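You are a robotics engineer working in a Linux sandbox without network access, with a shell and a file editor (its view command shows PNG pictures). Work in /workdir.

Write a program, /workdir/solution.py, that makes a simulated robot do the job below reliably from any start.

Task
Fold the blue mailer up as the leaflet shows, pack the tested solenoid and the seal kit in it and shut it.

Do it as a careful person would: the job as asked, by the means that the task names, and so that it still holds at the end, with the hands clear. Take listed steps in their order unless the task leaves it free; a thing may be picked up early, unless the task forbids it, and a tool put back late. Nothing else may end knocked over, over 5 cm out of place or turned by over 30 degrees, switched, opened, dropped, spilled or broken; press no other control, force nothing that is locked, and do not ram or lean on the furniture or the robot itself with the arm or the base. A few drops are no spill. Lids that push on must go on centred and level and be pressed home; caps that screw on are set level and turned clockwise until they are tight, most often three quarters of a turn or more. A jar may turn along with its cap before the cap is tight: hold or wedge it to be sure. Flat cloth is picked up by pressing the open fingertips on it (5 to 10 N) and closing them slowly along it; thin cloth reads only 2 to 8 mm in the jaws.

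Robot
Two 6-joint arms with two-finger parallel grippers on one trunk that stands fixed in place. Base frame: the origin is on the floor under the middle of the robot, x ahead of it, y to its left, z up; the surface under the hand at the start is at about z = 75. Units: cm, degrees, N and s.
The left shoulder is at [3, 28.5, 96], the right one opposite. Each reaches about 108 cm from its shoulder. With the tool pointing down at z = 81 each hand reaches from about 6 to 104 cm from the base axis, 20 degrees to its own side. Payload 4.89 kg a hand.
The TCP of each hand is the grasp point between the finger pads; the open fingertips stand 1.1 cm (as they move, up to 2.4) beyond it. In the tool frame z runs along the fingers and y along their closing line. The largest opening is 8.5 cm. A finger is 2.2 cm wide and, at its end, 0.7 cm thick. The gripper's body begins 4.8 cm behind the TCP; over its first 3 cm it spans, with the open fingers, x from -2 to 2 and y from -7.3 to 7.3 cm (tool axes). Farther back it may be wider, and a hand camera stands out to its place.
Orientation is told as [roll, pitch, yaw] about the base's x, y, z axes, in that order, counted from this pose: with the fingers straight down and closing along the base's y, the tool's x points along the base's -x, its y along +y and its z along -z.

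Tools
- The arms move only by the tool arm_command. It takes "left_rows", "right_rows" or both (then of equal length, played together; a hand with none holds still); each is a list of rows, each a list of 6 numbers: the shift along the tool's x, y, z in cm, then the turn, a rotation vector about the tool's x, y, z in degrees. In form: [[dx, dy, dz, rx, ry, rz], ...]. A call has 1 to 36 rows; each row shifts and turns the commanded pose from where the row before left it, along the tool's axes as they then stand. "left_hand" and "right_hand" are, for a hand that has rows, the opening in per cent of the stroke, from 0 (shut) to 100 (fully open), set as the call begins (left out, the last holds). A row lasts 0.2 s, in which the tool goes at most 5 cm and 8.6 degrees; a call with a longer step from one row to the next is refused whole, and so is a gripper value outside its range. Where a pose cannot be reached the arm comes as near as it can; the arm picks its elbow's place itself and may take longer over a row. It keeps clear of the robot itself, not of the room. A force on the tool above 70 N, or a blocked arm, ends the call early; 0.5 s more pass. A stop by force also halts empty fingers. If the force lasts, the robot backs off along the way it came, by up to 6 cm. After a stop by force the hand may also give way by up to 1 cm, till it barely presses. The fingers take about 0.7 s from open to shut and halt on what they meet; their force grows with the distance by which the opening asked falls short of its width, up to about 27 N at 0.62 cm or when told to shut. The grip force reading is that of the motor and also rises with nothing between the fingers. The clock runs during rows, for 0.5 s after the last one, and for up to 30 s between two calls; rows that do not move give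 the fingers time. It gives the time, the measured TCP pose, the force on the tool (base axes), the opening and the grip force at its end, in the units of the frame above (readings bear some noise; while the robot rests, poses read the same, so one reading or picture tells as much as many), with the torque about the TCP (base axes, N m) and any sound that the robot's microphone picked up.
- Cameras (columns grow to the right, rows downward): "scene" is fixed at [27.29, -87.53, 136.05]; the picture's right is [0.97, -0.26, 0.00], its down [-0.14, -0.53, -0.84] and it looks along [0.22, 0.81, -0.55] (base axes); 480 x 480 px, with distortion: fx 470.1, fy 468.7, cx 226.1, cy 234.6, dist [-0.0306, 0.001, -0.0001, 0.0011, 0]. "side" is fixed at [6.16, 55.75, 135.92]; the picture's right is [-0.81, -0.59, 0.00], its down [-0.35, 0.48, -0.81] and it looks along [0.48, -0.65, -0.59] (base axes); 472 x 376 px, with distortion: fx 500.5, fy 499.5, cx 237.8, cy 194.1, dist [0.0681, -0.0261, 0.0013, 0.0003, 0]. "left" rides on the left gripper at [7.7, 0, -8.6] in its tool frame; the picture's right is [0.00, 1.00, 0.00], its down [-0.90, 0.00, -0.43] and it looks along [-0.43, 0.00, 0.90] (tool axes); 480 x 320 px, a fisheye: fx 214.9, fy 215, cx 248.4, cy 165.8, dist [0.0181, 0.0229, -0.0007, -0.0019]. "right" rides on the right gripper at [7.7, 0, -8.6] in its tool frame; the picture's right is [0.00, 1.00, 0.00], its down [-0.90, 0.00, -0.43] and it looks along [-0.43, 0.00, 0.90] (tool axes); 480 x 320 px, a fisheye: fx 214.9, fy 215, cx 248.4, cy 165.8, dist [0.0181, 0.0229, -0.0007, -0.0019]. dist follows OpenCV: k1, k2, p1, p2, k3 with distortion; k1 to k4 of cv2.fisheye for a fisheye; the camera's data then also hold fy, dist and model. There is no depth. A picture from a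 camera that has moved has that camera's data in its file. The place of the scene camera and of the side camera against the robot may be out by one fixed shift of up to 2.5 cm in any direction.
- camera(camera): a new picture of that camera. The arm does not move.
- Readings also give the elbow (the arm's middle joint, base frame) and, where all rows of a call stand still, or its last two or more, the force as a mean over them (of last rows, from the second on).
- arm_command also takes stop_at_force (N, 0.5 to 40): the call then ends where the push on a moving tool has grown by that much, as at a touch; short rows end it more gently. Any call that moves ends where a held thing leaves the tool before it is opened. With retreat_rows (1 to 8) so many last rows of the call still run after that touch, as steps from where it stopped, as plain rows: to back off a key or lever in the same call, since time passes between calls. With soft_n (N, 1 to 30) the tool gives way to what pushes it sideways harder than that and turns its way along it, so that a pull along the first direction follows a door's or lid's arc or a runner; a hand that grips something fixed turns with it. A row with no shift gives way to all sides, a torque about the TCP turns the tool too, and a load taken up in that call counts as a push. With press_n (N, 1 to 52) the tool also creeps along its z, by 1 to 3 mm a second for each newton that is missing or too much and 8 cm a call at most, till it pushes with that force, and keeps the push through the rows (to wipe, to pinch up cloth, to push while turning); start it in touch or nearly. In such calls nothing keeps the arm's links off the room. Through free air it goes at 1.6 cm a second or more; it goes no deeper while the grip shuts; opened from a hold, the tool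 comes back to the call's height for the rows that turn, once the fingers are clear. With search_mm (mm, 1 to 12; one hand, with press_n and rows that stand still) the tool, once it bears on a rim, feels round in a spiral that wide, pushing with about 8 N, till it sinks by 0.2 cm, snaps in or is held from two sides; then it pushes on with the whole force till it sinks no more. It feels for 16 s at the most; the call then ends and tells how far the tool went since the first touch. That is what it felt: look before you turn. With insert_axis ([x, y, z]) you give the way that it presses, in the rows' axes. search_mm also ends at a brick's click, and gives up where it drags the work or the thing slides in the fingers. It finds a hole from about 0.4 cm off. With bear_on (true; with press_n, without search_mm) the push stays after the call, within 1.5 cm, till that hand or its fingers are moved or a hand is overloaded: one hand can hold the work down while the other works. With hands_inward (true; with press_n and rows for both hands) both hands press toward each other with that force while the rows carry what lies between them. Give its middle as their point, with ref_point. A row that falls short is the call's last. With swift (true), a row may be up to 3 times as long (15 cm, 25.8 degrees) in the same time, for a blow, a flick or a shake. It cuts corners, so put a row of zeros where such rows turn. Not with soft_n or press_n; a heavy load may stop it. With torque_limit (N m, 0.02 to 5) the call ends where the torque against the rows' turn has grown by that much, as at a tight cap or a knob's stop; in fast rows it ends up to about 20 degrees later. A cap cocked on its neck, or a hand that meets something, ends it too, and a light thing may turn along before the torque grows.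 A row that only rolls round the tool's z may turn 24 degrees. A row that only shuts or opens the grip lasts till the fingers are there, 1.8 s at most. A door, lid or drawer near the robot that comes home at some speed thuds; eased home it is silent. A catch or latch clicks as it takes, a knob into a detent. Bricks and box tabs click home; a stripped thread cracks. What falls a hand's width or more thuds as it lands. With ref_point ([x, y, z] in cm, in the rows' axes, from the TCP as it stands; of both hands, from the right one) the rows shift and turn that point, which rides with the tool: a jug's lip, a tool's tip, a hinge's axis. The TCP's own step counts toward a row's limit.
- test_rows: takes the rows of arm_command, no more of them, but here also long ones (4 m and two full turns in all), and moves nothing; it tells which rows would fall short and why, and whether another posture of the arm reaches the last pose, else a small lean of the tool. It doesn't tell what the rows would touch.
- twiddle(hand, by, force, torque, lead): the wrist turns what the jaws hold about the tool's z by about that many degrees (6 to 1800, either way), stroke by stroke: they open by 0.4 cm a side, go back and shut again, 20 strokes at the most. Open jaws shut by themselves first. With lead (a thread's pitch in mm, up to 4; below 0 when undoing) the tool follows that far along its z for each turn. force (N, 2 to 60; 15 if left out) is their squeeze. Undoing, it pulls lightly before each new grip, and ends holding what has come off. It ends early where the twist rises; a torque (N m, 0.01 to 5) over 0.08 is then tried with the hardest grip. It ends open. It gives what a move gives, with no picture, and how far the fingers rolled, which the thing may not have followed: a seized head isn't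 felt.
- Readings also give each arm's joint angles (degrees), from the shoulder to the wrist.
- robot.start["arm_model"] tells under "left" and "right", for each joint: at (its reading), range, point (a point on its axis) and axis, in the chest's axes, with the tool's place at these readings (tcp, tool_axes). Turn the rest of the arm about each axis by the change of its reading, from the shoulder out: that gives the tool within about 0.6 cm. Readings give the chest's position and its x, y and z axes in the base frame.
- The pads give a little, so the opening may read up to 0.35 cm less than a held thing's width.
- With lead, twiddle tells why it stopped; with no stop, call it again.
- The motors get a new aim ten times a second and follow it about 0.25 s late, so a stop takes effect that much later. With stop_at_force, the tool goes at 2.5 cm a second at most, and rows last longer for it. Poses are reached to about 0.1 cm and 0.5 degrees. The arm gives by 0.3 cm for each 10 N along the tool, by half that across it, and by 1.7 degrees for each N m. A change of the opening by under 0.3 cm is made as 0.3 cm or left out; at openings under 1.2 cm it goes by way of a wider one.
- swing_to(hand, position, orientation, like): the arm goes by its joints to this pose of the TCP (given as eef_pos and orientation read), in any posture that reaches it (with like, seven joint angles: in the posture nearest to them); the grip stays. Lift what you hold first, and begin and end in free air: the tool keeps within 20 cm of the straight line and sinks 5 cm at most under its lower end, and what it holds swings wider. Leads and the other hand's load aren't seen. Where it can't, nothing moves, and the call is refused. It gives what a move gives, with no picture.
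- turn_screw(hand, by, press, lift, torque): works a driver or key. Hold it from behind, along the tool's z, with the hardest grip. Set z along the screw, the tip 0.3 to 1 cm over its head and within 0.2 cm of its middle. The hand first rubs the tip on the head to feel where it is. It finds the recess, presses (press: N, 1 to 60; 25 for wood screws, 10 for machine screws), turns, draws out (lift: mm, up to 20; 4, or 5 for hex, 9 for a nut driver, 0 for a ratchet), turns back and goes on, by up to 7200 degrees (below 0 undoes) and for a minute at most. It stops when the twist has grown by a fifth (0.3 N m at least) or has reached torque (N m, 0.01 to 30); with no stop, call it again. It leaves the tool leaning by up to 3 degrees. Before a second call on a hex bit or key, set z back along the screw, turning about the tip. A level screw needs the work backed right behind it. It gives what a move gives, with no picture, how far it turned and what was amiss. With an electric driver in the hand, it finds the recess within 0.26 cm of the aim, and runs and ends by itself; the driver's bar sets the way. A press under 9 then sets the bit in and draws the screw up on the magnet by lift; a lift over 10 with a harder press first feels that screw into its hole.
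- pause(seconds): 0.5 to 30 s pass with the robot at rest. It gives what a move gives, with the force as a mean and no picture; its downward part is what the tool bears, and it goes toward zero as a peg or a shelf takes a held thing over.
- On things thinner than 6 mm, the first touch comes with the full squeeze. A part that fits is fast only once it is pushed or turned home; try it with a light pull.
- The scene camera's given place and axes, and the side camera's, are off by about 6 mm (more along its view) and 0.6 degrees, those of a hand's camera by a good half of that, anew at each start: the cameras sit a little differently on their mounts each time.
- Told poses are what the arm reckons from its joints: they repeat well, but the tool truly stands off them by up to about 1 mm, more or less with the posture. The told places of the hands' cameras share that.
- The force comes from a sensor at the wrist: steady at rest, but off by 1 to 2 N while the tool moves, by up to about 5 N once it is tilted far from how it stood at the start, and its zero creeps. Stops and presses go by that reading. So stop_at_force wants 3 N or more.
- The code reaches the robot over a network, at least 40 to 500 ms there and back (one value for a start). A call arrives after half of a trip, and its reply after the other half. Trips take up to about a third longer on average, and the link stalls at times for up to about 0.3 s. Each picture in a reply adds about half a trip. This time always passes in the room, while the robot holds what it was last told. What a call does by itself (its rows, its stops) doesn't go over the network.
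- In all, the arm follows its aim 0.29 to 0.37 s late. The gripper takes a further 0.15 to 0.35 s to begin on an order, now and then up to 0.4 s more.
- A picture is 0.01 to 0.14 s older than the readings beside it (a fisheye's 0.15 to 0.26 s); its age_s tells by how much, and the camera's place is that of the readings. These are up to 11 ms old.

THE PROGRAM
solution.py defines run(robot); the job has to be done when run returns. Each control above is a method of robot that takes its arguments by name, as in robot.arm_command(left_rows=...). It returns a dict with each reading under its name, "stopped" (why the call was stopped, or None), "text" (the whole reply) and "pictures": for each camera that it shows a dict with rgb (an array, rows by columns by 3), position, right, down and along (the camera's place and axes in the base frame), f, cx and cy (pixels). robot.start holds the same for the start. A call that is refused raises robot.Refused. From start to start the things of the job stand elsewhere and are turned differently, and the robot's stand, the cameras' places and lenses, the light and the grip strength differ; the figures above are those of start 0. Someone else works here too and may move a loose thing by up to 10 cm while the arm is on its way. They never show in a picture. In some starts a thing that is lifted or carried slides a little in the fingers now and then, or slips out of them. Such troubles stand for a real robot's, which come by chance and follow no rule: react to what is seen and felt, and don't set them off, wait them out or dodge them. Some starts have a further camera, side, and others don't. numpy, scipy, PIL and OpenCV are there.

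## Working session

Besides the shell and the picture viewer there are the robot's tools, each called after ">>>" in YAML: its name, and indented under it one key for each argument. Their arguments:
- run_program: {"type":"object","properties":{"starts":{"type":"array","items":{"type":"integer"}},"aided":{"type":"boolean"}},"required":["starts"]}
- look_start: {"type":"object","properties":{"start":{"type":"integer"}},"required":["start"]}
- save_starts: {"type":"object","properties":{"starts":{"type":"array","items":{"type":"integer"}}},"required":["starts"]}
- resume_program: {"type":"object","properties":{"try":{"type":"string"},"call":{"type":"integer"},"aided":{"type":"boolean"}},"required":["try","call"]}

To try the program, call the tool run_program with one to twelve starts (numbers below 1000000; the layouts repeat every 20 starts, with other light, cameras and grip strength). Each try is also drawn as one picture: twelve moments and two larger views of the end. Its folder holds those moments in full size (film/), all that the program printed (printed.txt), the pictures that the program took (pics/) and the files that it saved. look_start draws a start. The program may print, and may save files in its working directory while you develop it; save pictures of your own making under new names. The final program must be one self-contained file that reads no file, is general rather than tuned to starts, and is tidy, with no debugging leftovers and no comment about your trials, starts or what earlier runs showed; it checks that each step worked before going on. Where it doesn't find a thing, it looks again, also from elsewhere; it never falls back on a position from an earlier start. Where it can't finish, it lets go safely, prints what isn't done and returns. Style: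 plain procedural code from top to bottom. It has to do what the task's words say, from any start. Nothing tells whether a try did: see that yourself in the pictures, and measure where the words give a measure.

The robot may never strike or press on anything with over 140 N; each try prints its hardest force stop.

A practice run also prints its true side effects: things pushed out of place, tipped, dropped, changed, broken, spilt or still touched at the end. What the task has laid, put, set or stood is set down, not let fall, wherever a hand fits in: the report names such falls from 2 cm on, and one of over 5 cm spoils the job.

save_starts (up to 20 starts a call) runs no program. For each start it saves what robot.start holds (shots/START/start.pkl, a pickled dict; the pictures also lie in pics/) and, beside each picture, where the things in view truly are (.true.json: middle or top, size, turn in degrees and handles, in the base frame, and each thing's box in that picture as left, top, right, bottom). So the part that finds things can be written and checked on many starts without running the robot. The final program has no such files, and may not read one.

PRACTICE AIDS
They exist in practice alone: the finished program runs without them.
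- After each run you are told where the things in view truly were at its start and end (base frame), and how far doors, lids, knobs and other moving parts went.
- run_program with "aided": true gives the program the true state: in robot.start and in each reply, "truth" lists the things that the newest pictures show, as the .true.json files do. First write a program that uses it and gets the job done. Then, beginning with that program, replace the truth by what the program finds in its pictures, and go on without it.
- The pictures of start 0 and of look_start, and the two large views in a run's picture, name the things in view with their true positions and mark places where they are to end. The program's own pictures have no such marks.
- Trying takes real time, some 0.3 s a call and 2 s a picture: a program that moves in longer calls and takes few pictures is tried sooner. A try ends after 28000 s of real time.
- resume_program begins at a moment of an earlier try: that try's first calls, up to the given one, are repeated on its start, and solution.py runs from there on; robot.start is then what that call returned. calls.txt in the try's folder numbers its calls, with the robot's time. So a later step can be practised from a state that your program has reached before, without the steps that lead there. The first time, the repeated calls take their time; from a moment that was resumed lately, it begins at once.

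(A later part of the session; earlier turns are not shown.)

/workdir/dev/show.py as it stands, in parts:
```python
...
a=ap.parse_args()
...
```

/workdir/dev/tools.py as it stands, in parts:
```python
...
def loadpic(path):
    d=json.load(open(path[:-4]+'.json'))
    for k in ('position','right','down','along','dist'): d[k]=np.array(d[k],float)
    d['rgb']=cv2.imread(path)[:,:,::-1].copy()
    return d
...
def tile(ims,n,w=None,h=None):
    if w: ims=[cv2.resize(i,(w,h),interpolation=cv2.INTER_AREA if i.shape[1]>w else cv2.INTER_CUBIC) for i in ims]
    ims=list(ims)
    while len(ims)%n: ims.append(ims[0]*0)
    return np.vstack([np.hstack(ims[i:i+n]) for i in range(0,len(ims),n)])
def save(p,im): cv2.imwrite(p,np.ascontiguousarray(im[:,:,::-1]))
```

```bash
cd /workdir; cat src/c_motion.py src/d_table.py
```

```text
# ---------------------------------------------------------------- moving the hands

def axes(camera, to_u=0.0, to_v=0.0):
    """Tool axes with the fingers down, the camera on that side and the wrist leaning over by these angles."""
    R = np.column_stack([camera, np.cross(-Z, camera), -Z])
    up = unit([np.tan(np.radians(to_u)), np.tan(np.radians(to_v)), 1.0])
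    return R if up[2] > 0.999999 else rot(np.cross(Z, up), np.degrees(np.arccos(up[2]))) @ R


def reach(width):
    """How far the fingertips stand beyond the TCP at this opening."""
    return np.sqrt(5.7 ** 2 - (width / 2 - 0.53) ** 2) - 3.27


def at(point, R, off=TIP, place=None):
    """The pose that puts the tool's point `off` at a point of the mailer frame (or of the frame at `place`)."""
    place = S['box'] if place is None else place
    return to_base(place, np.asarray(point, float) - R @ np.asarray(off, float)), rot(Z, place[2]) @ R


def measured(hand):
    turn = Rotation.from_euler('xyz', S['last'][hand + '_orientation'], degrees=True).as_matrix()
    return np.array(S['last'][hand + '_eef_pos'], float), turn @ DOWN


def where(hand, off=TIP):
    p, R = measured(hand)
    return to_local(S['box'], p + R @ np.asarray(off, float))


def force(hand):
    return np.array(S['last'][hand + '_wrist_force']) @ rot(Z, S['box'][2])


def opening(hand):
    return S['last'][hand + '_grip_width']


def turn_between(R0, R1):
    return Rotation.from_matrix(R0.T @ R1).as_rotvec(degrees=True)


def send(poses, widths, options):
    """One call that takes the hands through these poses, a row each. Gives the reason why it stopped, if any."""
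    for hand, path in poses.items():
        pairs = zip([S['aim'][hand]] + path, path)
        options = {**options, hand + '_rows': [[float(x) for x in (*(R0.T @ (p1 - p0)), *turn_between(R0, R1))]
                                               for (p0, R0), (p1, R1) in pairs]}
        if hand in widths:
            options[hand + '_hand'] = float(np.clip(100 * widths[hand] / OPEN, 0, 100))
    S['last'] = S['robot'].arm_command(**options)
    why = S['last']['stopped'] or ''
    for hand, path in poses.items():
        (p, R), (q, Q) = path[-1], measured(hand)
        load = np.array(S['last'][hand + '_wrist_force'])
        push = np.linalg.norm(load)
        if 'press_n' in options and not why:
            S['aim'][hand] = (q - Q @ (load @ Q * [0.015, 0.015, 0.03]), Q)
        elif why or push < 2 and len(path) > 1 and path[-1] is path[-2]:
            S['aim'][hand] = (q, Q)
        else:
            S['aim'][hand] = (p, R)
        if not why and 'press_n' not in options and (np.linalg.norm(q - p) > 1 + 0.04 * push
                                                     or np.linalg.norm(turn_between(R, Q)) > 3.5 + 0.25 * push):
            S['aim'][hand] = (q, Q)
            raise Setback(f'the {hand} hand could not get where it was sent')
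    return why


def move(paths, step=4.0, turn=8.0, rest=1, widths=None, **options):
    """Take the hands through their poses together. True if a touch (stop_at_force) ended the move."""
    poses = {hand: [S['aim'][hand]] for hand in paths}
    for goals in zip(*paths.values()):
        legs = [(poses[hand][-1], goal) for hand, goal in zip(paths, goals)]
        count = int(max(max(np.linalg.norm(b[0] - a[0]) / step, np.linalg.norm(turn_between(a[1], b[1])) / turn)
                        for a, b in legs) + 0.999) or 1
        for hand, ((p0, R0), (p1, R1)) in zip(paths, legs):
            twist = turn_between(R0, R1)
            poses[hand] += [(p0 + (p1 - p0) * t, R0 @ Rotation.from_rotvec(twist * t, degrees=True).as_matrix())
                            for t in np.arange(1, count + 1) / count]
    poses = {hand: path[1:] + [path[-1]] * rest for hand, path in poses.items()}
    while next(iter(poses.values())):
        why = send({hand: path[:36] for hand, path in poses.items()}, widths or {}, options)
        if 'left the tool' in why and not S.get('carrying'):
            row = re.search(r'row (\d+)', why)
            left_over = {hand: path[min(int(row.group(1)) if row else 36, len(path)) - 1:] for hand, path in poses.items()}
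            return move(left_over, step, turn, 0, widths, **options)
        if 'changed by as' in why:
            return True
        if why:
            raise Setback(why)
        poses = {hand: path[36:] for hand, path in poses.items()}
    return False


def go(hand, point, R, off=TIP, width=None, place=None, **options):
    return move({hand: [at(point, R, off, place)]}, widths=None if width is None else {hand: width}, **options)


def shift(hand, by, **options):
    p, R = S['aim'][hand]
    return move({hand: [(p + rot(Z, S['box'][2]) @ np.asarray(by, float), R)]}, **options)


def grip(hand, width):
    shift(hand, [0, 0, 0], rest=3, widths={hand: width})
    return opening(hand)


def press(hand, direction, push, by=(0, 0, 0), rest=8, **options):
    """Push along this direction with this force, while the hand shifts `by`."""
    axis = S['aim'][hand][1].T @ rot(Z, S['box'][2]) @ direction
    shift(hand, by, step=0.12, rest=rest, press_n=push, insert_axis=[float(x) for x in axis], **options)


def feel(hand, by):
    """Creep this far, or till the hand touches something."""
    return shift(hand, by, step=0.1, rest=0, stop_at_force=4)


def approach(hand, point, R, off=TIP, place=None):
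    """Go to a pose that should be in free air, and stop if it is not."""
    if go(hand, point, R, off, place=place, step=0.5, stop_at_force=9):
        raise Setback(f'something is in the way of the {hand} hand')


def rise(hand, height):
    """Lift the TCP straight up to this height over the table."""
    p, R = S['aim'][hand]
    move({hand: [(np.array([p[0], p[1], max(p[2], TABLE + height)]), R)]})
    S['aim'][hand] = measured(hand)


def bear(hand, push):
    """Come down on the card and keep pressing on it."""
    if not shift(hand, -1.6 * Z, step=0.15, rest=0, stop_at_force=5):
        raise Setback(f'the {hand} hand found nothing to bear on')
    press(hand, -Z, push, bear_on=True)


def hold(hand, point, R, width, push):
    """Pin a flat part of the card to the table with the fingertips."""
    down = np.sign(np.round(R.T @ -Z, 3))
    off = np.array([0, 0, reach(width)])
    lowest = off + [1.1 * down[0], (width / 2 + 0.43) * down[1], 0]
    go(hand, [*point, 12], R, off, width)
    approach(hand, [*point, 1.0 + (R @ (off - lowest))[2]], R, off)
    bear(hand, push)


def let_go(hand):
    shift(hand, 2 * Z, step=0.4)
    rise(hand, 12)


# ---------------------------------------------------------------- looking

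def snap(hand):
    S['last'] = S['robot'].camera(camera=hand)
    return develop(hand, S['last']['pictures'][hand])


def view_from(x, y, apart=19, height=33, pitch=5, yaw=0):
    """Pictures of both hand cameras, with the hands side by side over this spot."""
    def pose(hand):
        s = SIDE[hand]
        return np.array([x, y - s * apart, TABLE + height]), rot(Z, s * yaw) @ rot(V, pitch) @ DOWN

    move({hand: [pose(hand)] for hand in HANDS}, rest=2, widths={hand: OPEN for hand in HANDS})
    return [snap(hand) for hand in HANDS]


def lift_hands():
    for hand in HANDS:
        if measured(hand)[0][2] < TABLE + 30:
            rise(hand, 30)


def survey():
    lift_hands()
    return view_from(62, 0, pitch=-3) + view_from(52, 0, pitch=25)


def look(loose=(), **folds):
    """Find the mailer again, with these creases newly folded. Gives the pictures and the loose creases' angles."""
    lift_hands()
    folds = {**S['folds'], **folds}
    x, y, _ = S['box']
    pics = view_from(np.clip(x + 5, 48, 64), np.clip(y, -10, 10))
    place, angles, fit = find_mailer(pics, folds, S['box'], loose)
    if fit < 0.8:
        pics += survey()
        place, angles, fit = find_mailer(pics, folds, S['box'], loose)
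    if fit < 0.7:
        raise Setback('the mailer does not look as it should')
    S['box'] = place
    return pics, angles


# ---------------------------------------------------------------- the table and the things on it

CELL = 0.5
CELLS = grid(14, 96, -64, 64, CELL)
MIDDLE = np.array([0, 8.4, 0])


def covered(places, rims, margin):
    """The cells of the table within `margin` of these outlines, laid at any of these places."""
    mask = np.zeros(CELLS.shape[:2], np.uint8)
    for place in places:
        for rim in rims:
            cv2.fillPoly(mask, [np.round((to_base(place, rim)[:, :2] - CELLS[0, 0]) / CELL).astype(np.int32)[:, ::-1].copy()], 1)
    return clearance(mask == 0) <= margin


def clearance(free):
    return CELL * cv2.distanceTransform(free.astype(np.uint8), cv2.DIST_L2, 5)


def oblong(u0, u1, v0, v1):
    return np.array([(u0, v0, 0), (u1, v0, 0), (u1, v1, 0), (u0, v1, 0)], float)


def footprint(name, margin):
    half = THINGS[name]['length'] / 2, THINGS[name]['width'] / 2
    return covered([S[name]], [oblong(-half[0], half[0], -half[1], half[1])], margin)


def lay_out(pics):
    """Map the bare table, and choose where the mailer lies for its back wall, its front wall and all the rest."""
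    x, y = CELLS[..., 0], CELLS[..., 1]
    views = [from_above(pic, CELLS, 0) for pic in pics]
    floor = sum(shown & (tone[..., 0] - tone[..., 2] > 0.25) for tone, shown in views) / np.maximum(sum(s for _, s in views), 1)
    drop = np.convolve(floor[:, abs(y[0] - S['box'][1] + 5) < 20].mean(1), [-1] * 5 + [1] * 5, 'same')
    edge = x[np.argmax(drop * (x[:, 0] < S['box'][0])), 0] - CELL / 2

    bare = np.any([shown & (np.ptp(tone, axis=2) < 0.28) & (abs(tone.mean(2) + 0.15) < 0.7) for tone, shown in views], 0)
    bare = cv2.medianBlur(bare.astype(np.uint8), 3) > 0
    bare |= covered([S['box']], card(), 1.5)
    for name in THINGS:
        bare |= footprint(name, 2.0)
    bare &= x > edge
    S['bare'] = bare

    blocked = y[0, bare[(x[:, 0] > edge + 2) & (x[:, 0] < edge + 26)].mean(0) < 0.9]
    middle = (blocked[blocked < S['box'][1]].max(initial=-50) + blocked[blocked > S['box'][1]].min(initial=50)) / 2
    middle = float(np.clip(middle, -7, 8))
    behind = x[(x[:, 0] > edge + 38) & (bare[:, abs(y[0] - middle) < 14].mean(1) < 0.85), 0].min(initial=100)
    S['spots'] = dict(turn=np.array([edge + 13, middle]),
                      back=np.array([min(edge + 8, behind - 35), middle, -90]),
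                      front=np.array([max(50, edge + 16), middle, -90]),
                      work=np.array([max(50, edge + 8), middle, -90]))


def route():
    """Places of the flat blank on its way to where the back wall is folded; it turns well clear of the far side."""
    def pivot(place):
        return np.array([*to_base(place, MIDDLE)[:2], place[2]])

    start, goal = pivot(S['box']), pivot(S['spots']['back'])
    goal[2] = start[2] + wrap(goal[2] - start[2])
    turning = [np.array([*S['spots']['turn'], yaw]) for yaw in (start[2], goal[2])]
    stops = [start, *(turning if abs(goal[2] - start[2]) > 12 else []), goal]
    pivots = [p for a, b in zip(stops, stops[1:])
              for p in np.linspace(a, b, int(max(np.linalg.norm((b - a)[:2]) / 1.5, abs(b[2] - a[2]) / 4)) + 2)]
    return [np.array([*to_base(p, -MIDDLE)[:2], p[2]]) for p in pivots]


def needed_room():
    """The cells that the mailer and the hands will sweep."""
    back, front, work = (S['spots'][k] for k in ('back', 'front', 'work'))
    return (covered(route(), card() + [oblong(-18, 18, -9, 9)], 1.5)
            | covered(np.linspace(back, front, 8), card(back=90) + [oblong(-24, 24, -16, 9)], 1.0)
            | covered([work], [oblong(-38, 38, -7, 5), oblong(-21, 21, -10, 13)], 0.5))


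def seek(name):
    """Look the whole table over for a thing."""
    for views in (survey, lambda: view_from(56, 0, apart=32, height=28, pitch=12)):
        score, place = find_thing(views(), name)
        if score > 0.55:
            S[name] = place
            return
    raise Setback(f'the {name} is nowhere to be seen')


def thing_grip(name):
    """The tool's axes for a thing that lies along v, and the lowest point of its fingertips."""
    return axes(-V, 0, -10), np.array([1.1, 0, reach(THINGS[name]['width'])])


def pick(name):
    """Take a thing across its width and lift it a little. Gives the hand that holds it."""
    width = THINGS[name]['width']
    R, off = thing_grip(name)
    hand = None
    for _ in range(5):
        nearer = 'left' if S[name][1] > S['spots']['work'][1] else 'right'
        if hand not in (None, nearer):
            lift_hands()
            view_from(55, S['spots']['work'][1])
        hand, s = nearer, SIDE[nearer]
        place = np.array([*S[name][:2], wrap(S[name][2] - 20 * s, 180) + 20 * s - 90])
        height = max(where(hand, off)[2], 10)
        move({hand: [at([0, -0.9, z], R, off, place) for z in (height, 10)]}, rest=2, widths={hand: OPEN})
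        score, seen = find_thing([snap(hand)], name, S[name])
        if score < 0.5:
            seek(name)
            continue
        moved = np.linalg.norm((seen - S[name])[:2]) > 1.2 or abs(wrap(seen[2] - S[name][2], 180)) > 10
        S[name] = seen
        if not moved:
            break
    else:
        raise Setback(f'the {name} could not be made out')
    place = np.array([*seen[:2], place[2] + wrap(seen[2] - 90 - place[2], 180)])
    go(hand, [0, -0.9, 5], R, off, min(OPEN, width + 3.2), place)
    approach(hand, [0, -0.9, 0.25], R, off, place)
    if abs(grip(hand, 0) - width + 0.1) > 0.5:
        raise Setback(f'the {name} is not between the fingers')
    S['carrying'] = (hand, name)
    shift(hand, 3 * Z, step=1)
    return hand


def carry(hand, name, points, place):
    R, off = thing_grip(name)
    move({hand: [at(np.add(point, [0, -0.9, 0]), R, off, place) for point in points]}, step=2, turn=6)
    if abs(opening(hand) - THINGS[name]['width'] + 0.1) > 0.6:
        raise Setback(f'the {name} has slipped')


def set_down(hand, name, floor):
    """Lower what the hand holds till it rests at this height, and let it go."""
    _, off = thing_grip(name)
    drop = where(hand, off)[2] - floor
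    touched = shift(hand, -(drop - 1.2) * Z, step=0.4, rest=0, stop_at_force=6) or feel(hand, -1.8 * Z)
    if not touched or where(hand, off)[2] > floor + 2.2:
        raise Setback(f'the {name} did not come to rest')
    S['carrying'] = None
    grip(hand, THINGS[name]['width'] + 0.8)
    shift(hand, 3 * Z, step=0.5, rest=0)
    rise(hand, 14)


def make_room():
    """Move the things to pack out of the way of the work, if they lie in it."""
    room = needed_room()
    for name in THINGS:
        if not (footprint(name, 0.3) & room).any():
            continue
        others = np.any([footprint(other, 3) for other in THINGS if other != name], 0)
        spare = np.minimum(clearance(S['bare'] & ~others) - 1.0, clearance(~room))
        own_side = (CELLS[..., 1] - S['spots']['work'][1]) * (S[name][1] - S['spots']['work'][1]) > 0
        merit = np.minimum(spare, 7) - 0.03 * np.linalg.norm(CELLS - S[name][:2], axis=2)
        merit[~own_side | (CELLS[..., 0] > 82) | (CELLS[..., 0] < 33)] = -np.inf
        best = np.unravel_index(np.argmax(merit), merit.shape)
        if spare[best] < 3:
            raise Setback(f'there is no room to put the {name} aside')
        hand = pick(name)
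        carry(hand, name, [(0, 0, 3.2)], [*CELLS[best], -90])
        set_down(hand, name, 0)
        S[name] = np.array([*CELLS[best], 0])
        rise(hand, 30)


def take_stock():
    """Find the flat blank and the two things, and plan the use of the table."""
    pics = survey()
    place, _, fit = find_mailer(pics, {})
    if fit < 0.8:
        pics += view_from(56, 0, apart=32, height=28, pitch=12)
        place, _, fit = find_mailer(pics, {})
    if fit < 0.7:
        raise Setback('the flat mailer is nowhere to be seen')
    x, y, _ = to_base(place, MIDDLE)
    pics += view_from(np.clip(x, 45, 68), y, apart=15, height=24, pitch=0, yaw=85)
    if np.linalg.norm((find_mailer(pics[-2:], {}, place)[0] - place)[:2]) > 2:
        raise Setback('the mailer was moved')
    pics, S['box'] = calibrate(pics, place)
    for name in THINGS:
        score, S[name] = find_thing(pics, name)
        if score < 0.55:
            seek(name)
    lay_out(pics)
```

```bash
cd /workdir; cat src/e_fold.py src/f_run.py
```

```text
# ---------------------------------------------------------------- sliding the blank

def slide(corners, places):
    """Set a fingertip of each hand in one of the blank's inner corners and take the blank through these places."""
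    def pose(hand, gap, height, place=None):
        su, sv = corners[hand]
        return at([su * (15.25 + gap), sv * (6.3 + gap), height], axes(su * U), place=place)

    move({hand: [pose(hand, 1, 10)] for hand in HANDS}, widths={hand: 0 for hand in HANDS})
    floor = {}
    for hand in HANDS:
        if move({hand: [pose(hand, 1, 0.7)]}, step=0.5, stop_at_force=9):
            raise Setback('something lies beside the mailer')
        floor[hand] = where(hand)[2] + 0.03 if feel(hand, -1.1 * Z) else 0.0
        if floor[hand] > 0.24:
            raise Setback('a finger came down on the mailer')
    move({hand: [pose(hand, gap, floor[hand]) for gap in (1, 0)] for hand in HANDS}, step=0.4)
    move({hand: [pose(hand, 0, floor[hand], place) for place in places] for hand in HANDS}, step=1.5, turn=4, rest=2)
    S['box'] = np.array([*places[-1][:2], wrap(places[-1][2])])
    move({hand: [pose(hand, 0.5, floor[hand] + 0.1), pose(hand, 0.5, 10)] for hand in HANDS})


def lies_at(spot, within=1.0):
    return np.linalg.norm((S['box'] - spot)[:2]) < within and abs(wrap(S['box'][2] - spot[2])) < 2.5 * within


def line_up():
    """Slide and turn the flat blank till its lid points away from the robot, in as many strokes as that takes."""
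    look()
    for _ in range(5):
        make_room()
        places, strokes = route(), []
        for su, sv in ((1, 1), (1, -1), (-1, 1), (-1, -1)):
            first = wrap(S['box'][2] + heading([15.25 * su, 6.3 * sv]) - 90)
            skew = np.array([abs(first + place[2] - places[0][2]) for place in places])
            if abs(first) < 70:
                count = int(np.argmax(np.append(skew, np.inf) > max(55, abs(first))))
                strokes.append((-count, skew[:count].max(), su, sv))
        count, _, su, sv = min(strokes)
        slide({'left': (su, sv), 'right': (-su, -sv)}, places[:-count])
        look()
        if lies_at(S['spots']['back']):
            return
    raise Setback('the blank would not go into place')


# ---------------------------------------------------------------- back and front wall

def behind(hinge, out, angle, radius, R, up=Z):
    """Pose of the shut fingertips against the outer face of a panel that stands at this angle."""
    normal = R.T @ swing(np.zeros(3), out, angle + 90, 1, up=up)
    return at(swing(hinge, out, angle, radius, -(0.15 + 1.1 * abs(normal[0]) + 0.43 * abs(normal[1])), up), R)


def pry(hand, hinge, out, length, top):
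    """Raise a flat panel: a corner of the fingertips presses on its cut edge and goes round its crease."""
    R, off = axes(-V), np.array([1.1 * (out @ V), 0, 2.4])
    spot = np.array([*hinge, 0]) + out * (length + 0.8)
    go(hand, spot + 10 * Z, R, off, 0)
    approach(hand, spot + 0.7 * Z, R, off)
    floor = where(hand)[2] + 0.05 if feel(hand, -1.1 * Z) else 0.0
    if floor > 0.26:
        raise Setback('the finger came down on the card')
    go(hand, spot + floor * Z, R, off, rest=2)
    if not feel(hand, -1.8 * out):
        raise Setback('the edge of the card was not found')
    hinge = where(hand, off) - out * length
    press(hand, -out, 17)
    for _ in range(12):
        arm = where(hand, off) - hinge
        angle = np.degrees(np.arctan2(arm[2], arm @ out))
        radial = swing(np.zeros(3), out, angle + 5, 1)
        if angle > top - 4 or force(hand) @ radial < 3:
            break
        press(hand, -radial, 17, swing(np.zeros(3), out, angle + 95, 0.175 * length), rest=0)
    shift(hand, out + 0.5 * Z, step=0.3, rest=0)
    rise(hand, 10)
    if angle < top - 12:
        raise Setback('the finger slipped off the edge of the card')


def overfold(hand, hinge, out, finger):
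    """Push a wall far over, so that it springs back to upright."""
    move({hand: [finger(a) for a in span(60, 142)]}, step=1)
    aim = 142
    for _ in range(6):
        arm = where(hand) - hinge
        angle = np.degrees(np.arctan2(arm[2] - 0.4, arm @ out))
        if angle > 161 or np.linalg.norm(force(hand)) > 44:
            break
        by = np.clip(164 - angle, 3, 9)
        aim += by
        if aim < 160:
            move({hand: [finger(aim)]}, step=0.3)
        else:
            shift(hand, -0.09 * by * Z, step=0.3)
    move({hand: [finger(a) for a in span(150, 75)]}, step=1)


def back_wall():
    """Raise the tuck flap, carry the lid over by it, and crease the back wall with a finger."""
    hold('right', (2, -1), axes(-V, 0, -10), OPEN, 32)
    pry('left', (0, 23.11), V, 5.84, 60)
    R, crease = axes(-U, 0, 20), np.array([0, 23.11, 0.15])
    spot = swing(crease, V, 70, 2.3)
    go('left', spot + [0, 2.5, 8], R, width=6)
    go('left', spot + [0, 2.5, 0], R)
    go('left', spot, R, step=0.3)
    if not 0.15 < grip('left', 0) < 0.6:
        raise Setback('the tuck flap is not between the fingers')
    feel('left', -2.5 * Z)
    off = R.T @ (crease - where('left', np.zeros(3)))
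    let_go('right')
    hold('right', (18, 0), axes(U, 15, 0), OPEN, 25)

    hinge = np.array([0, 5.65, 0.15])

    def carried(angle):
        lean = 90 - np.interp(angle, [0, 70, 140], [70, 100, 125])
        return at(swing(hinge, V, angle, 17.35), axes(-U, 0, lean), off)

    def finger(angle):
        return behind(hinge, V, angle, 5.6, axes(-U, -15, np.interp(angle, [70, 150], [30, 0])))

    move({'left': [carried(a) for a in (*span(0, 143), *span(143, 76))]})
    if opening('left') < 0.15:
        raise Setback('the tuck flap slipped out of the fingers')
    grip('left', 3)
    rise('left', 28)
    R = axes(-U, -15, 30)
    move({'left': [at([-20, 12, 25], axes(-U)), at([-19, 15, 7], R), at([0, 14, 6], R), finger(60)]}, widths={'left': 0})
    overfold('left', hinge, V, finger)
    shift('left', 5 * V + 2 * Z, rest=0)
    shift('left', -20 * U, rest=0)
    let_go('right')
    _, angles = look(('back', 'flap'), back=88, flap=20)
    if angles['back'] < 70:
        raise Setback('the back wall does not stay up')
    S['folds'].update(angles)


def push_back():
    """Slide the mailer away from the table's edge, so that the front wall lies on the table."""
    for _ in range(3):
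        slide({hand: (SIDE[hand], -1) for hand in HANDS}, [S['spots']['front']])
        look(('back',))
        if lies_at(S['spots']['front'], 1.5):
            return
    raise Setback('the mailer would not go into place')


def front_wall():
    """Raise the front wall by its edge, hook a finger under it and crease it."""
    hinge = np.array([-4.5, -5.65, 0.15])

    def finger(angle):
        R = axes(-V, -22, np.interp(angle, [60, 130], [-25, -8]))
        return behind(hinge, -V, angle, np.interp(angle, [60, 140], [5.0, 5.3]), R)

    hold('right', (1, 2.6), axes(-V, 20, -10), 0, 32)
    pinned = where('right')
    pry('left', (-2.5, -5.65), -V, 6.45, 66)
    S['box'][:2] = to_base(S['box'], where('right') - pinned)[:2]
    R = axes(-V, -22, -25)
    move({'left': [at([-4.5, v, z], R) for v, z in ((-14, 7), (-13, 1.6), (-11.8, 1.6))] + [finger(60)]}, step=1)
    overfold('left', hinge, -V, finger)
    shift('left', -2.5 * V, rest=0)
    rise('left', 14)
    let_go('right')
    for hand in HANDS:
        shift(hand, 16 * SIDE[hand] * U + 4 * Z, rest=0)
    _, angles = look(('back', 'front'), front=90)
    if angles['front'] < 65:
        raise Setback('the front wall does not stay up')
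    S['folds'].update(angles)


# ---------------------------------------------------------------- ears and side walls

def release(hand):
    s = SIDE[hand]
    grip(hand, 3)
    S['holder'] = None
    shift(hand, [3.5 * s, 0, 10], rest=0)
    shift(hand, [14 * s, 0, 2])


def clasp(hand, v, z):
    """Hold the mailer by the upper edge of an upright panel, taking over from the other hand."""
    if S['holder'] == (hand, v, z):
        return
    s = SIDE[hand]
    R, spot = axes(s * U, 20 * s, 0), np.array([3.8 * s, v, z])
    rise(hand, z + 11)
    move({hand: [at(spot + [u * s, 0, 8.5], R) for u in (15, 3.1)]}, widths={hand: 5.5})
    approach(hand, spot, R)
    if not 0.15 < grip(hand, 0) < 0.6:
        raise Setback('the card is not between the fingers')
    if S['holder']:
        release(OTHER[hand])
    S['holder'] = (hand, v, z)


def hold_front(hand):
    """Hold the mailer by its front wall, where the hands reach all round it."""
    clasp(hand, -5.65, 3.6)
    if not lies_at(S['spots']['work'], 0.3):
        s = SIDE[hand]
        S['box'] = S['spots']['work'].copy()
        go(hand, [3.8 * s, -5.65, 3.6], axes(s * U, 20 * s, 0), step=1, turn=2, rest=2)


def fold_in(hand, hinge, ahead, heights, inward):
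    """Sweep an ear or a wing round its upright crease till it lies flat, so that it springs back to square."""
    s = SIDE[hand]

    def finger(angle):
        height = np.interp(angle, [0, 90, 150], heights)
        R = axes(-V, s * np.interp(angle, [100, 140, 172], [42, 30, 20]),
                 ahead * np.interp(angle, [-10, 25, 90, 140, 172], inward))
        return behind(np.array([*hinge, height]), s * U, angle, 4.0, R, up=ahead * V)

    R, v = axes(-V, 42 * s, 0), hinge[1] - 6.1 * ahead
    move({hand: [at([22 * s, v, heights[0] + 9], R), at([12.2 * s, v, heights[0]], R)]}, widths={hand: 0})
    move({hand: [finger(a) for a in span(-10, 172, 8)]}, step=1, rest=2)
    move({hand: [finger(a) for a in span(172, 75, 8)]}, step=1)
    shift(hand, 11 * s * U + 9 * Z)


def ears():
    for hand in HANDS:
        hold_front(OTHER[hand])
        fold_in(hand, (9 * SIDE[hand], 5.68), -1, (2.0, 1.6, 1.1), (0, 8, 8, 14, 19))
        fold_in(hand, (9 * SIDE[hand], -5.68), 1, (2.0, 1.6, 1.1), (0, 0, 0, 2, 10))
    release('left')
    _, angles = look(('back',), ears=90, front=90)
    S['folds'].update(angles, ears=90, front=90)


def side_wall(hand):
    """Raise a side over its ears, roll its top and its inner wall down inside, and press the tabs home."""
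    other, s = OTHER[hand], SIDE[hand]
    out = s * U
    hinge = 9.33 * out + 0.15 * Z
    hold_front(other)
    level = S['aim'][other]

    def tilted(angle):
        pivot, Q = to_base(S['box'], -9.33 * out), rot(rot(Z, S['box'][2]) @ (-s * V), angle)
        return pivot + Q @ (level[0] - pivot), Q @ level[1]

    def finger(wall, top, flap, lean, width=0.0):
        knee = swing(swing(hinge, out, wall, 6.5), out, wall + top, 0.67)
        return at(swing(knee, out, wall + top + flap, 3.2, -0.15), axes(-V, lean * s, 0),
                  (0, s * (width / 2 + 0.35), reach(width)))

    R, pad = axes(-V, 55 * s, 0), (0, 1.05 * s, -0.2)
    go(hand, 28 * out + 12 * Z, R, width=0)
    approach(hand, 26.5 * out + 3.6 * Z, R, pad)
    move({other: [tilted(4), tilted(9)]}, step=0.6)
    go(hand, 22.1 * out + 3.6 * Z, R, pad, step=1)
    move({other: [tilted(4), level]}, step=0.6)
    move({hand: [at(swing(hinge, out, a, 13.3), R, pad) for a in span(16, 52)]}, step=1)

    stages = np.array([(55, 8, 8, 50), (90, 10, 8, 35), (90, 50, 8, 20), (90, 85, 8, 0)], float)
    move({hand: [finger(*x) for i in (0, 1) for x in np.linspace(stages[i], stages[i + 1], 8)]}, step=1)
    for width in (1.5, 3, 4.4):
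        move({hand: [finger(*stages[2], width)]}, step=0.5, widths={hand: width})
    move({hand: [finger(*x, width) for x in np.linspace(stages[2], stages[3], 6)[1:]]}, step=1)
    R = axes(-V)
    move({hand: [at((9.55 - width / 2) * out + z * Z, R, (0, 0, reach(width))) for z in (5.5, 3.0)]}, step=0.4)
    for width in (3.2, 2.2, 1.5):
        go(hand, (9.5 - width / 2) * out + 2.2 * Z, R, (0, 0, reach(width)), width, step=0.5, rest=2)
    go(hand, 9.0 * out + 2.2 * Z, R, width=0, rest=4)
    pinched = opening(hand)
    grip(hand, 3)
    rise(hand, 12)
    if not 0.6 < pinched < 1.3:
        raise Setback(f'the {hand} side wall did not close over its ears')

    R = axes(-V, 0, -15)
    go(hand, 9 * out + 11 * Z, R, width=0)
    approach(hand, 9 * out + 7.9 * Z, R)
    if not feel(hand, -1.5 * Z):
        raise Setback(f'the {hand} side wall does not stay up')
    press(hand, -Z, 32, rest=10)
    let_go(hand)
    shift(hand, 12 * out + 4 * Z)
    S['folds'][hand] = 90


def sides():
    for hand in HANDS[::-1]:
        if hand not in S['folds']:
            side_wall(hand)
    release('right')
    S['folds'].update(back=90)
    look()


# ---------------------------------------------------------------- packing and shutting

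def pack(name):
    hand = pick(name)
    s, slot = SIDE[hand], THINGS[name]['slot']
    carry(hand, name, [(24 * s, -1, 3.2), (18.5 * s, 0.3, 3.2), (17.5 * s, 0.3, 8.6), (slot, 0.3, 8.6)], S['box'])
    set_down(hand, name, 0.3)
    shift(hand, 22 * s * U)
    look()


def wings():
    for hand in HANDS[::-1]:
        clasp(OTHER[hand], 5.7, 21.0)
        fold_in(hand, (8.23 * SIDE[hand], 5.7), -1, (13, 13, 13), (0, 8, 12, 20, 25))
    release('right')
    look(wings=90, flap=0)
    S['folds'].update(wings=90, flap=0)


def shut():
    """Crease the tuck flap, then take flap and lid between the fingers and steer the flap in behind the front wall."""
    hinge, width = np.array([0, 5.65, 6.65]), 4.5

    def knee(lid, u):
        return swing(hinge + u * U, V, 90 + lid, 10.96)

    def bent(lid, flap):
        return at(swing(knee(lid, 3.8), V, 90 + lid + flap, 3.4), rot(U, lid + flap) @ axes(U, 20, 0))

    def on_flap(lid, flap, radius, lean):
        point = swing(knee(lid, 2), V, 90 + lid + flap, radius, -0.2)
        return at(point, axes(U, 0, -lean), (0, width / 2, reach(width)))

    def on_lid(lid, lean):
        point = swing(hinge + 2 * U, V, 90 + lid, 6.85, -0.15)
        return at(point, axes(U, 0, -lean), (0, -width / 2, reach(width)))

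    def through(pose, stages, **options):
        return move({'right': [pose(*x) for a, b in zip(stages, stages[1:]) for x in np.linspace(a, b, 8)]},
                    step=1, **options)

    clasp('right', 5.7, 21.0)
    R, off, rim = axes(-U, -22, 0), (-0.5, 0, reach(7)), np.array([-9.48, 0, 6.85])
    go('left', rim + [-10, 0, 8], R, off, 7)
    approach('left', rim + 0.9 * Z, R, off)
    bear('left', 25)

    through(bent, [(0, 0), (-12, 85), (0, 42)])
    grip('right', width)
    S['holder'] = None
    shift('right', [2, -4, 5])
    go('right', [2, 7, 28], axes(U))
    through(on_flap, [(0, 20, 5.3, 0), (3, 70, 5.0, 0), (3, 112, 4.4, 0), (30, 118, 4.4, 0), (54, 120, 3.9, 10),
                      (62, 118, 3.6, 16), (70, 112, 3.2, 22)])
    through(on_lid, [(70, 22), (76, 0), (88, -15), (93, -15)])
    rise('right', 16)
    let_go('left')
    _, angles = look(('lid',), lid=90, flap=90)
    if angles['lid'] < 80:
        raise Setback('the lid does not stay shut')


# ---------------------------------------------------------------- the job

JOB = [
    ('find the mailer and the things to pack', take_stock),
    ('line up the blank', line_up),
    ('fold the back wall up', back_wall),
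    ('slide the mailer back', push_back),
    ('fold the front wall up', front_wall),
    ('fold the ears in', ears),
    ('roll the side walls', sides),
    ('pack the seal kit', lambda: pack('seal kit')),
    ('pack the solenoid', lambda: pack('solenoid')),
    ('fold the lid wings', wings),
    ('shut the lid', shut),
]


def run(robot):
    S.clear()
    S.update(robot=robot, last=robot.start, box=np.array([55.0, 0.0, -90.0]), folds={}, holder=None, carrying=None)
    S['aim'] = {hand: measured(hand) for hand in HANDS}
    for task, step in JOB:
        try:
            step()
        except Setback as why:
            print(f'Could not {task}: {why}')
            return
    print('The mailer is folded, packed and shut.')
```

```bash
cd /workdir; cat dev/hook.py dev/t1.py dev/tools.py dev/last.sh
```

```text
# ---- development hooks
import sys as _sys, pickle as _pickle
np.set_printoptions(precision=2, suppress=True, linewidth=200)
_L = {'n': 0, 'seen': {}, 'T': {}}
def log(*a): print(*a, file=_L['f'], flush=True)
def _short(n): return ''.join(w[0] for w in n.split()).upper() if n != 'lid' else 'LID'
def _things(r):
    t = r.get('truth') or []
    if isinstance(t, dict): t = t.get('things', t)
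    return {x['name'].replace('blue mailer ', ''): x for x in t}
class _Proxy:
    def __init__(self, robot): self.r = robot; self.start = robot.start; self.Refused = robot.Refused
    def __getattr__(self, name):
        def call(**kw):
            r = getattr(self.r, name)(**kw); _L['n'] += 1
            f = _sys._getframe(1); names = []
            while f and f.f_code.co_name not in ('run', '_run'):
                if f.f_code.co_name not in ('send', 'move', '<lambda>', '<listcomp>', 'shift', 'go'): names.append(f.f_code.co_name)
                f = f.f_back
            s = f"#{_L['n']} {'.'.join(names[::-1])}"
            old, S['last'] = S['last'], r
            for h in HANDS:
                if h + '_rows' in kw:
                    s += f" | {h[0]} " + ','.join('%.1f' % x for x in where(h)) + ' F' + ','.join('%.0f' % x for x in force(h)) + (f" w{opening(h)}" if 0.05 < opening(h) < 8.3 else '')
            S['last'] = old
            if r.get('stopped'): s += ' touch' if 'changed by as' in r['stopped'] else ' !!STOP ' + r['stopped'][:75]
            if r.get('heard'): s += ' !!HEARD ' + r['heard']
            T = _things(r); _L['T'].update(T); seen = _L['seen']; t = ''
            for n in sorted(T):
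                if 'now' in T[n] and abs(T[n]['now'] - seen.get(n, 0)) >= 2.5:
                    seen[n] = T[n]['now']; t += f" {_short(n)}={T[n]['now']:.0f}"
            for n, tag in (('blue mailer', 'box'), ('seal kit', 'kit'), ('tested solenoid', 'sol')):
                if n in T:
                    m = T[n]; b = np.array([*m['centre'], m['yaw'] / 5])
                    if np.abs(b - seen.get(n, 0)).max() > 0.25:
                        seen[n] = b; t += f" {tag}{m['centre']}{m['yaw']:.0f}".replace(', ', ',') + (f"t{m['tilt']}" if m.get('tilt') else '')
            log(s + (' ||' + t if t else ''))
            return r
        return call
def _err(p):
    m = _L['T'].get('blue mailer')
    return None if not m else np.array([p[0] - m['centre'][0], p[1] - m['centre'][1], wrap(p[2] - m['yaw'])])
_find_mailer, _find_thing, _calibrate, _lay_out, _run = find_mailer, find_thing, calibrate, lay_out, run
def find_mailer(pics, folds, *a, **k):
    r = _find_mailer(pics, folds, *a, **k)
    log('  @@ mailer', r[0], 'err', _err(r[0]), 'mech', _err(S['box']), {k: round(float(v)) for k, v in r[1].items()}, *['%.3f' % x for x in r[2:]]); return r
def find_thing(pics, name, *a, **k):
    r = _find_thing(pics, name, *a, **k); log('  @@', name, '%.2f' % r[0], r[1]); return r
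def calibrate(*a):
    r = _calibrate(*a); log('  @@ cal err', _err(r[1]), S['left', 'mount'], S['right', 'mount']); return r
def lay_out(pics):
    _lay_out(pics); log('  @@ spots', S['spots'])
    cv2.imwrite('map.png', np.dstack([S['bare'] * 120, needed_room() * 120, (footprint('solenoid', 0) | footprint('seal kit', 0)) * 255]).astype(np.uint8)[::-1, ::-1])
def _wrapped(task, step):
    def f():
        log('==', task, _L['n'])
        _pickle.dump({k: v for k, v in S.items() if k not in ('robot', 'last')}, open(f"S_{_L['n']}.pkl", 'wb'))
        try: step()
        except Setback as e: log('  !!SETBACK', e); raise
    return f
JOB = [(t, _wrapped(t, s)) for t, s in JOB]
def run(robot):
    _L['f'] = open('log.txt', 'w'); _L['T'].update(_things(robot.start))
    if RESUME:
        global JOB
        path, first, count = RESUME
        _L['n'] = int(re.search(r'S_(\d+)', path).group(1)); JOB = JOB[first:first + count]
        keep = _pickle.load(open(path, 'rb'))
        class D(dict):
            def clear(self): pass
            def update(self, **k): dict.update(self, **k); dict.update(self, keep)
        globals()['S'] = D()
    _run(_Proxy(robot))
import sys,time; sys.path.insert(0,'/workdir/dev')
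from tools import loadpic, truth, glob, tile, save
exec(open('/workdir/src/a_base.py').read()+open('/workdir/src/b_vision.py').read())
np.set_printoptions(precision=2,suppress=True)
def tp(t,d=0): return np.array([*t['centre'][:2],t['yaw']+d])
def err(a,b): e=a-b; e[2]=wrap(e[2]); return e
for s in (21,22,23,26,29,30,35,37,38,39):
    S.clear(); T=truth(s%20)
    pics=[develop('left' if 'left' in f else 'right',loadpic(f)) for f in sorted(glob.glob(f'/workdir/runs/039_start{s}/pics/00[1-9]*.png'))]
    t=time.time(); p,_,q=find_mailer(pics,{}); t1=time.time()-t
    out=f'{s} box {err(p,tp(T["blue mailer"]))} {q:.2f} {t1:.1f}s'
    t=time.time(); pics,p=calibrate(pics,p); out+=f' cal {err(p,tp(T["blue mailer"]))} {time.time()-t:.1f}s'
    for n,k,d in (('seal kit','seal kit',0),('solenoid','tested solenoid',90)):
        t=time.time(); sc,pl=find_thing(pics,n); out+=f' | {n[:3]} {sc:.2f} {err(pl,tp(T[k],d))} {time.time()-t:.1f}s'
    print(out); print('     ',S['left','mount'],S['right','mount'])
import json, glob, pickle, numpy as np, cv2
def loadpic(path):
    d=json.load(open(path[:-4]+'.json'))
    for k in ('position','right','down','along','dist'): d[k]=np.array(d[k],float)
    d['rgb']=cv2.imread(path)[:,:,::-1].copy()
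    return d
def project(pic,P):
    P=np.asarray(P,float); sh=P.shape[:-1]; P=P.reshape(-1,3)-pic['position']
    x,y,z=P@pic['right'],P@pic['down'],P@pic['along']
    k=pic['dist']
    if pic['model']=='fisheye':
        r=np.hypot(x,y)+1e-9; th=np.arctan2(r,z); t2=th*th
        td=th*(1+t2*(k[0]+t2*(k[1]+t2*(k[2]+t2*k[3]))))
        u,v=td*x/r,td*y/r
    else:
        z=np.maximum(z,1e-3); a,b=x/z,y/z; r2=a*a+b*b; g=1+r2*(k[0]+r2*(k[1]+r2*k[4]))
        u=a*g+2*k[2]*a*b+k[3]*(r2+2*a*a); v=b*g+k[2]*(r2+2*b*b)+2*k[3]*a*b
    return np.stack([pic['f']*u+pic['cx'],pic['fy']*v+pic['cy']],-1).reshape(*sh,2)
def rays(pic,uv):
    uv=np.asarray(uv,float).reshape(-1,1,2)
    K=np.array([[pic['f'],0,pic['cx']],[0,pic['fy'],pic['cy']],[0,0,1]])
    n=(cv2.fisheye.undistortPoints(uv,K,pic['dist']) if pic['model']=='fisheye' else cv2.undistortPoints(uv,K,pic['dist'])).reshape(-1,2)
    d=n[:,:1]*pic['right']+n[:,1:]*pic['down']+pic['along']
    return d/np.linalg.norm(d,axis=1,keepdims=True)
def onplane(pic,uv,z):
    d=rays(pic,uv); return pic['position']+d*((z-pic['position'][2])/d[:,2:])
def truth(i):
    T={}
    for f in glob.glob(f'/workdir/shots/{i}/pics/*.true.json'):
        for t in json.load(open(f))['things']: T[t['name']]=t
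    return T
def start(i): return pickle.load(open(f'/workdir/shots/{i}/start.pkl','rb'))
def ortho(pic,x0,x1,y0,y1,res,z=75):
    X,Y=np.meshgrid(np.arange(x1,x0,-res),np.arange(y1,y0,-res),indexing='ij')
    uv=project(pic,np.stack([X,Y,X*0+z],-1)).astype(np.float32)
    return cv2.remap(pic['rgb'],uv[...,0],uv[...,1],cv2.INTER_CUBIC)
def tile(ims,n,w=None,h=None):
    if w: ims=[cv2.resize(i,(w,h),interpolation=cv2.INTER_AREA if i.shape[1]>w else cv2.INTER_CUBIC) for i in ims]
    ims=list(ims)
    while len(ims)%n: ims.append(ims[0]*0)
    return np.vstack([np.hstack(ims[i:i+n]) for i in range(0,len(ims),n)])
def save(p,im): cv2.imwrite(p,np.ascontiguousarray(im[:,:,::-1]))
#!/bin/bash
ls -d /workdir/runs/* | tail -${1:-1} | head -1
```

```bash
cd /workdir; cat dev/show.py; ls runs/039_start21/pics; python3 - <<'E'
import sys; sys.path.insert(0,'dev')
from tools import *
ims=[]
for s in (21,22,23,26):
    for f in sorted(glob.glob(f'/workdir/runs/039_start{s}/pics/00[1-9]*.png'))[:4]:
        ims.append(loadpic(f)['rgb'])
save('v/a.png',tile(ims,4,400,267))
E
```

```text
import sys; sys.path.insert(0,'/workdir/dev')
from tools import *
import os,argparse
ap=argparse.ArgumentParser(); ap.add_argument('files',nargs='*'); ap.add_argument('-n',type=int,default=3); ap.add_argument('-s',type=float,default=1.0); ap.add_argument('-o',default='/workdir/v/a.png'); ap.add_argument('-c',default=None)
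a=ap.parse_args()
ims=[]
for f in a.files:
    im=cv2.imread(f)
    if 'left.png' in f or 'right.png' in f: im=im[::-1,::-1]
    if a.c:
        x0,y0,x1,y1=map(int,a.c.split(',')); im=im[y0:y1,x0:x1]
    im=cv2.resize(im,None,fx=a.s,fy=a.s,interpolation=cv2.INTER_CUBIC if a.s>1 else cv2.INTER_AREA)
    cv2.putText(im,os.path.basename(f)[:-4],(3,14),0,.5,(0,255,255),1); ims.append(im)
H=max(i.shape[0] for i in ims); W=max(i.shape[1] for i in ims)
ims=[cv2.copyMakeBorder(i,0,H-i.shape[0],0,W-i.shape[1],0) for i in ims]
cv2.imwrite(a.o,tile(ims,min(a.n,len(ims))))
000_left.json
000_left.png
000_right.json
000_right.png
000_scene.json
000_scene.png
000_side.json
000_side.png
002_left.json
002_left.png
003_right.json
003_right.png
006_left.json
006_left.png
007_right.json
007_right.png
```

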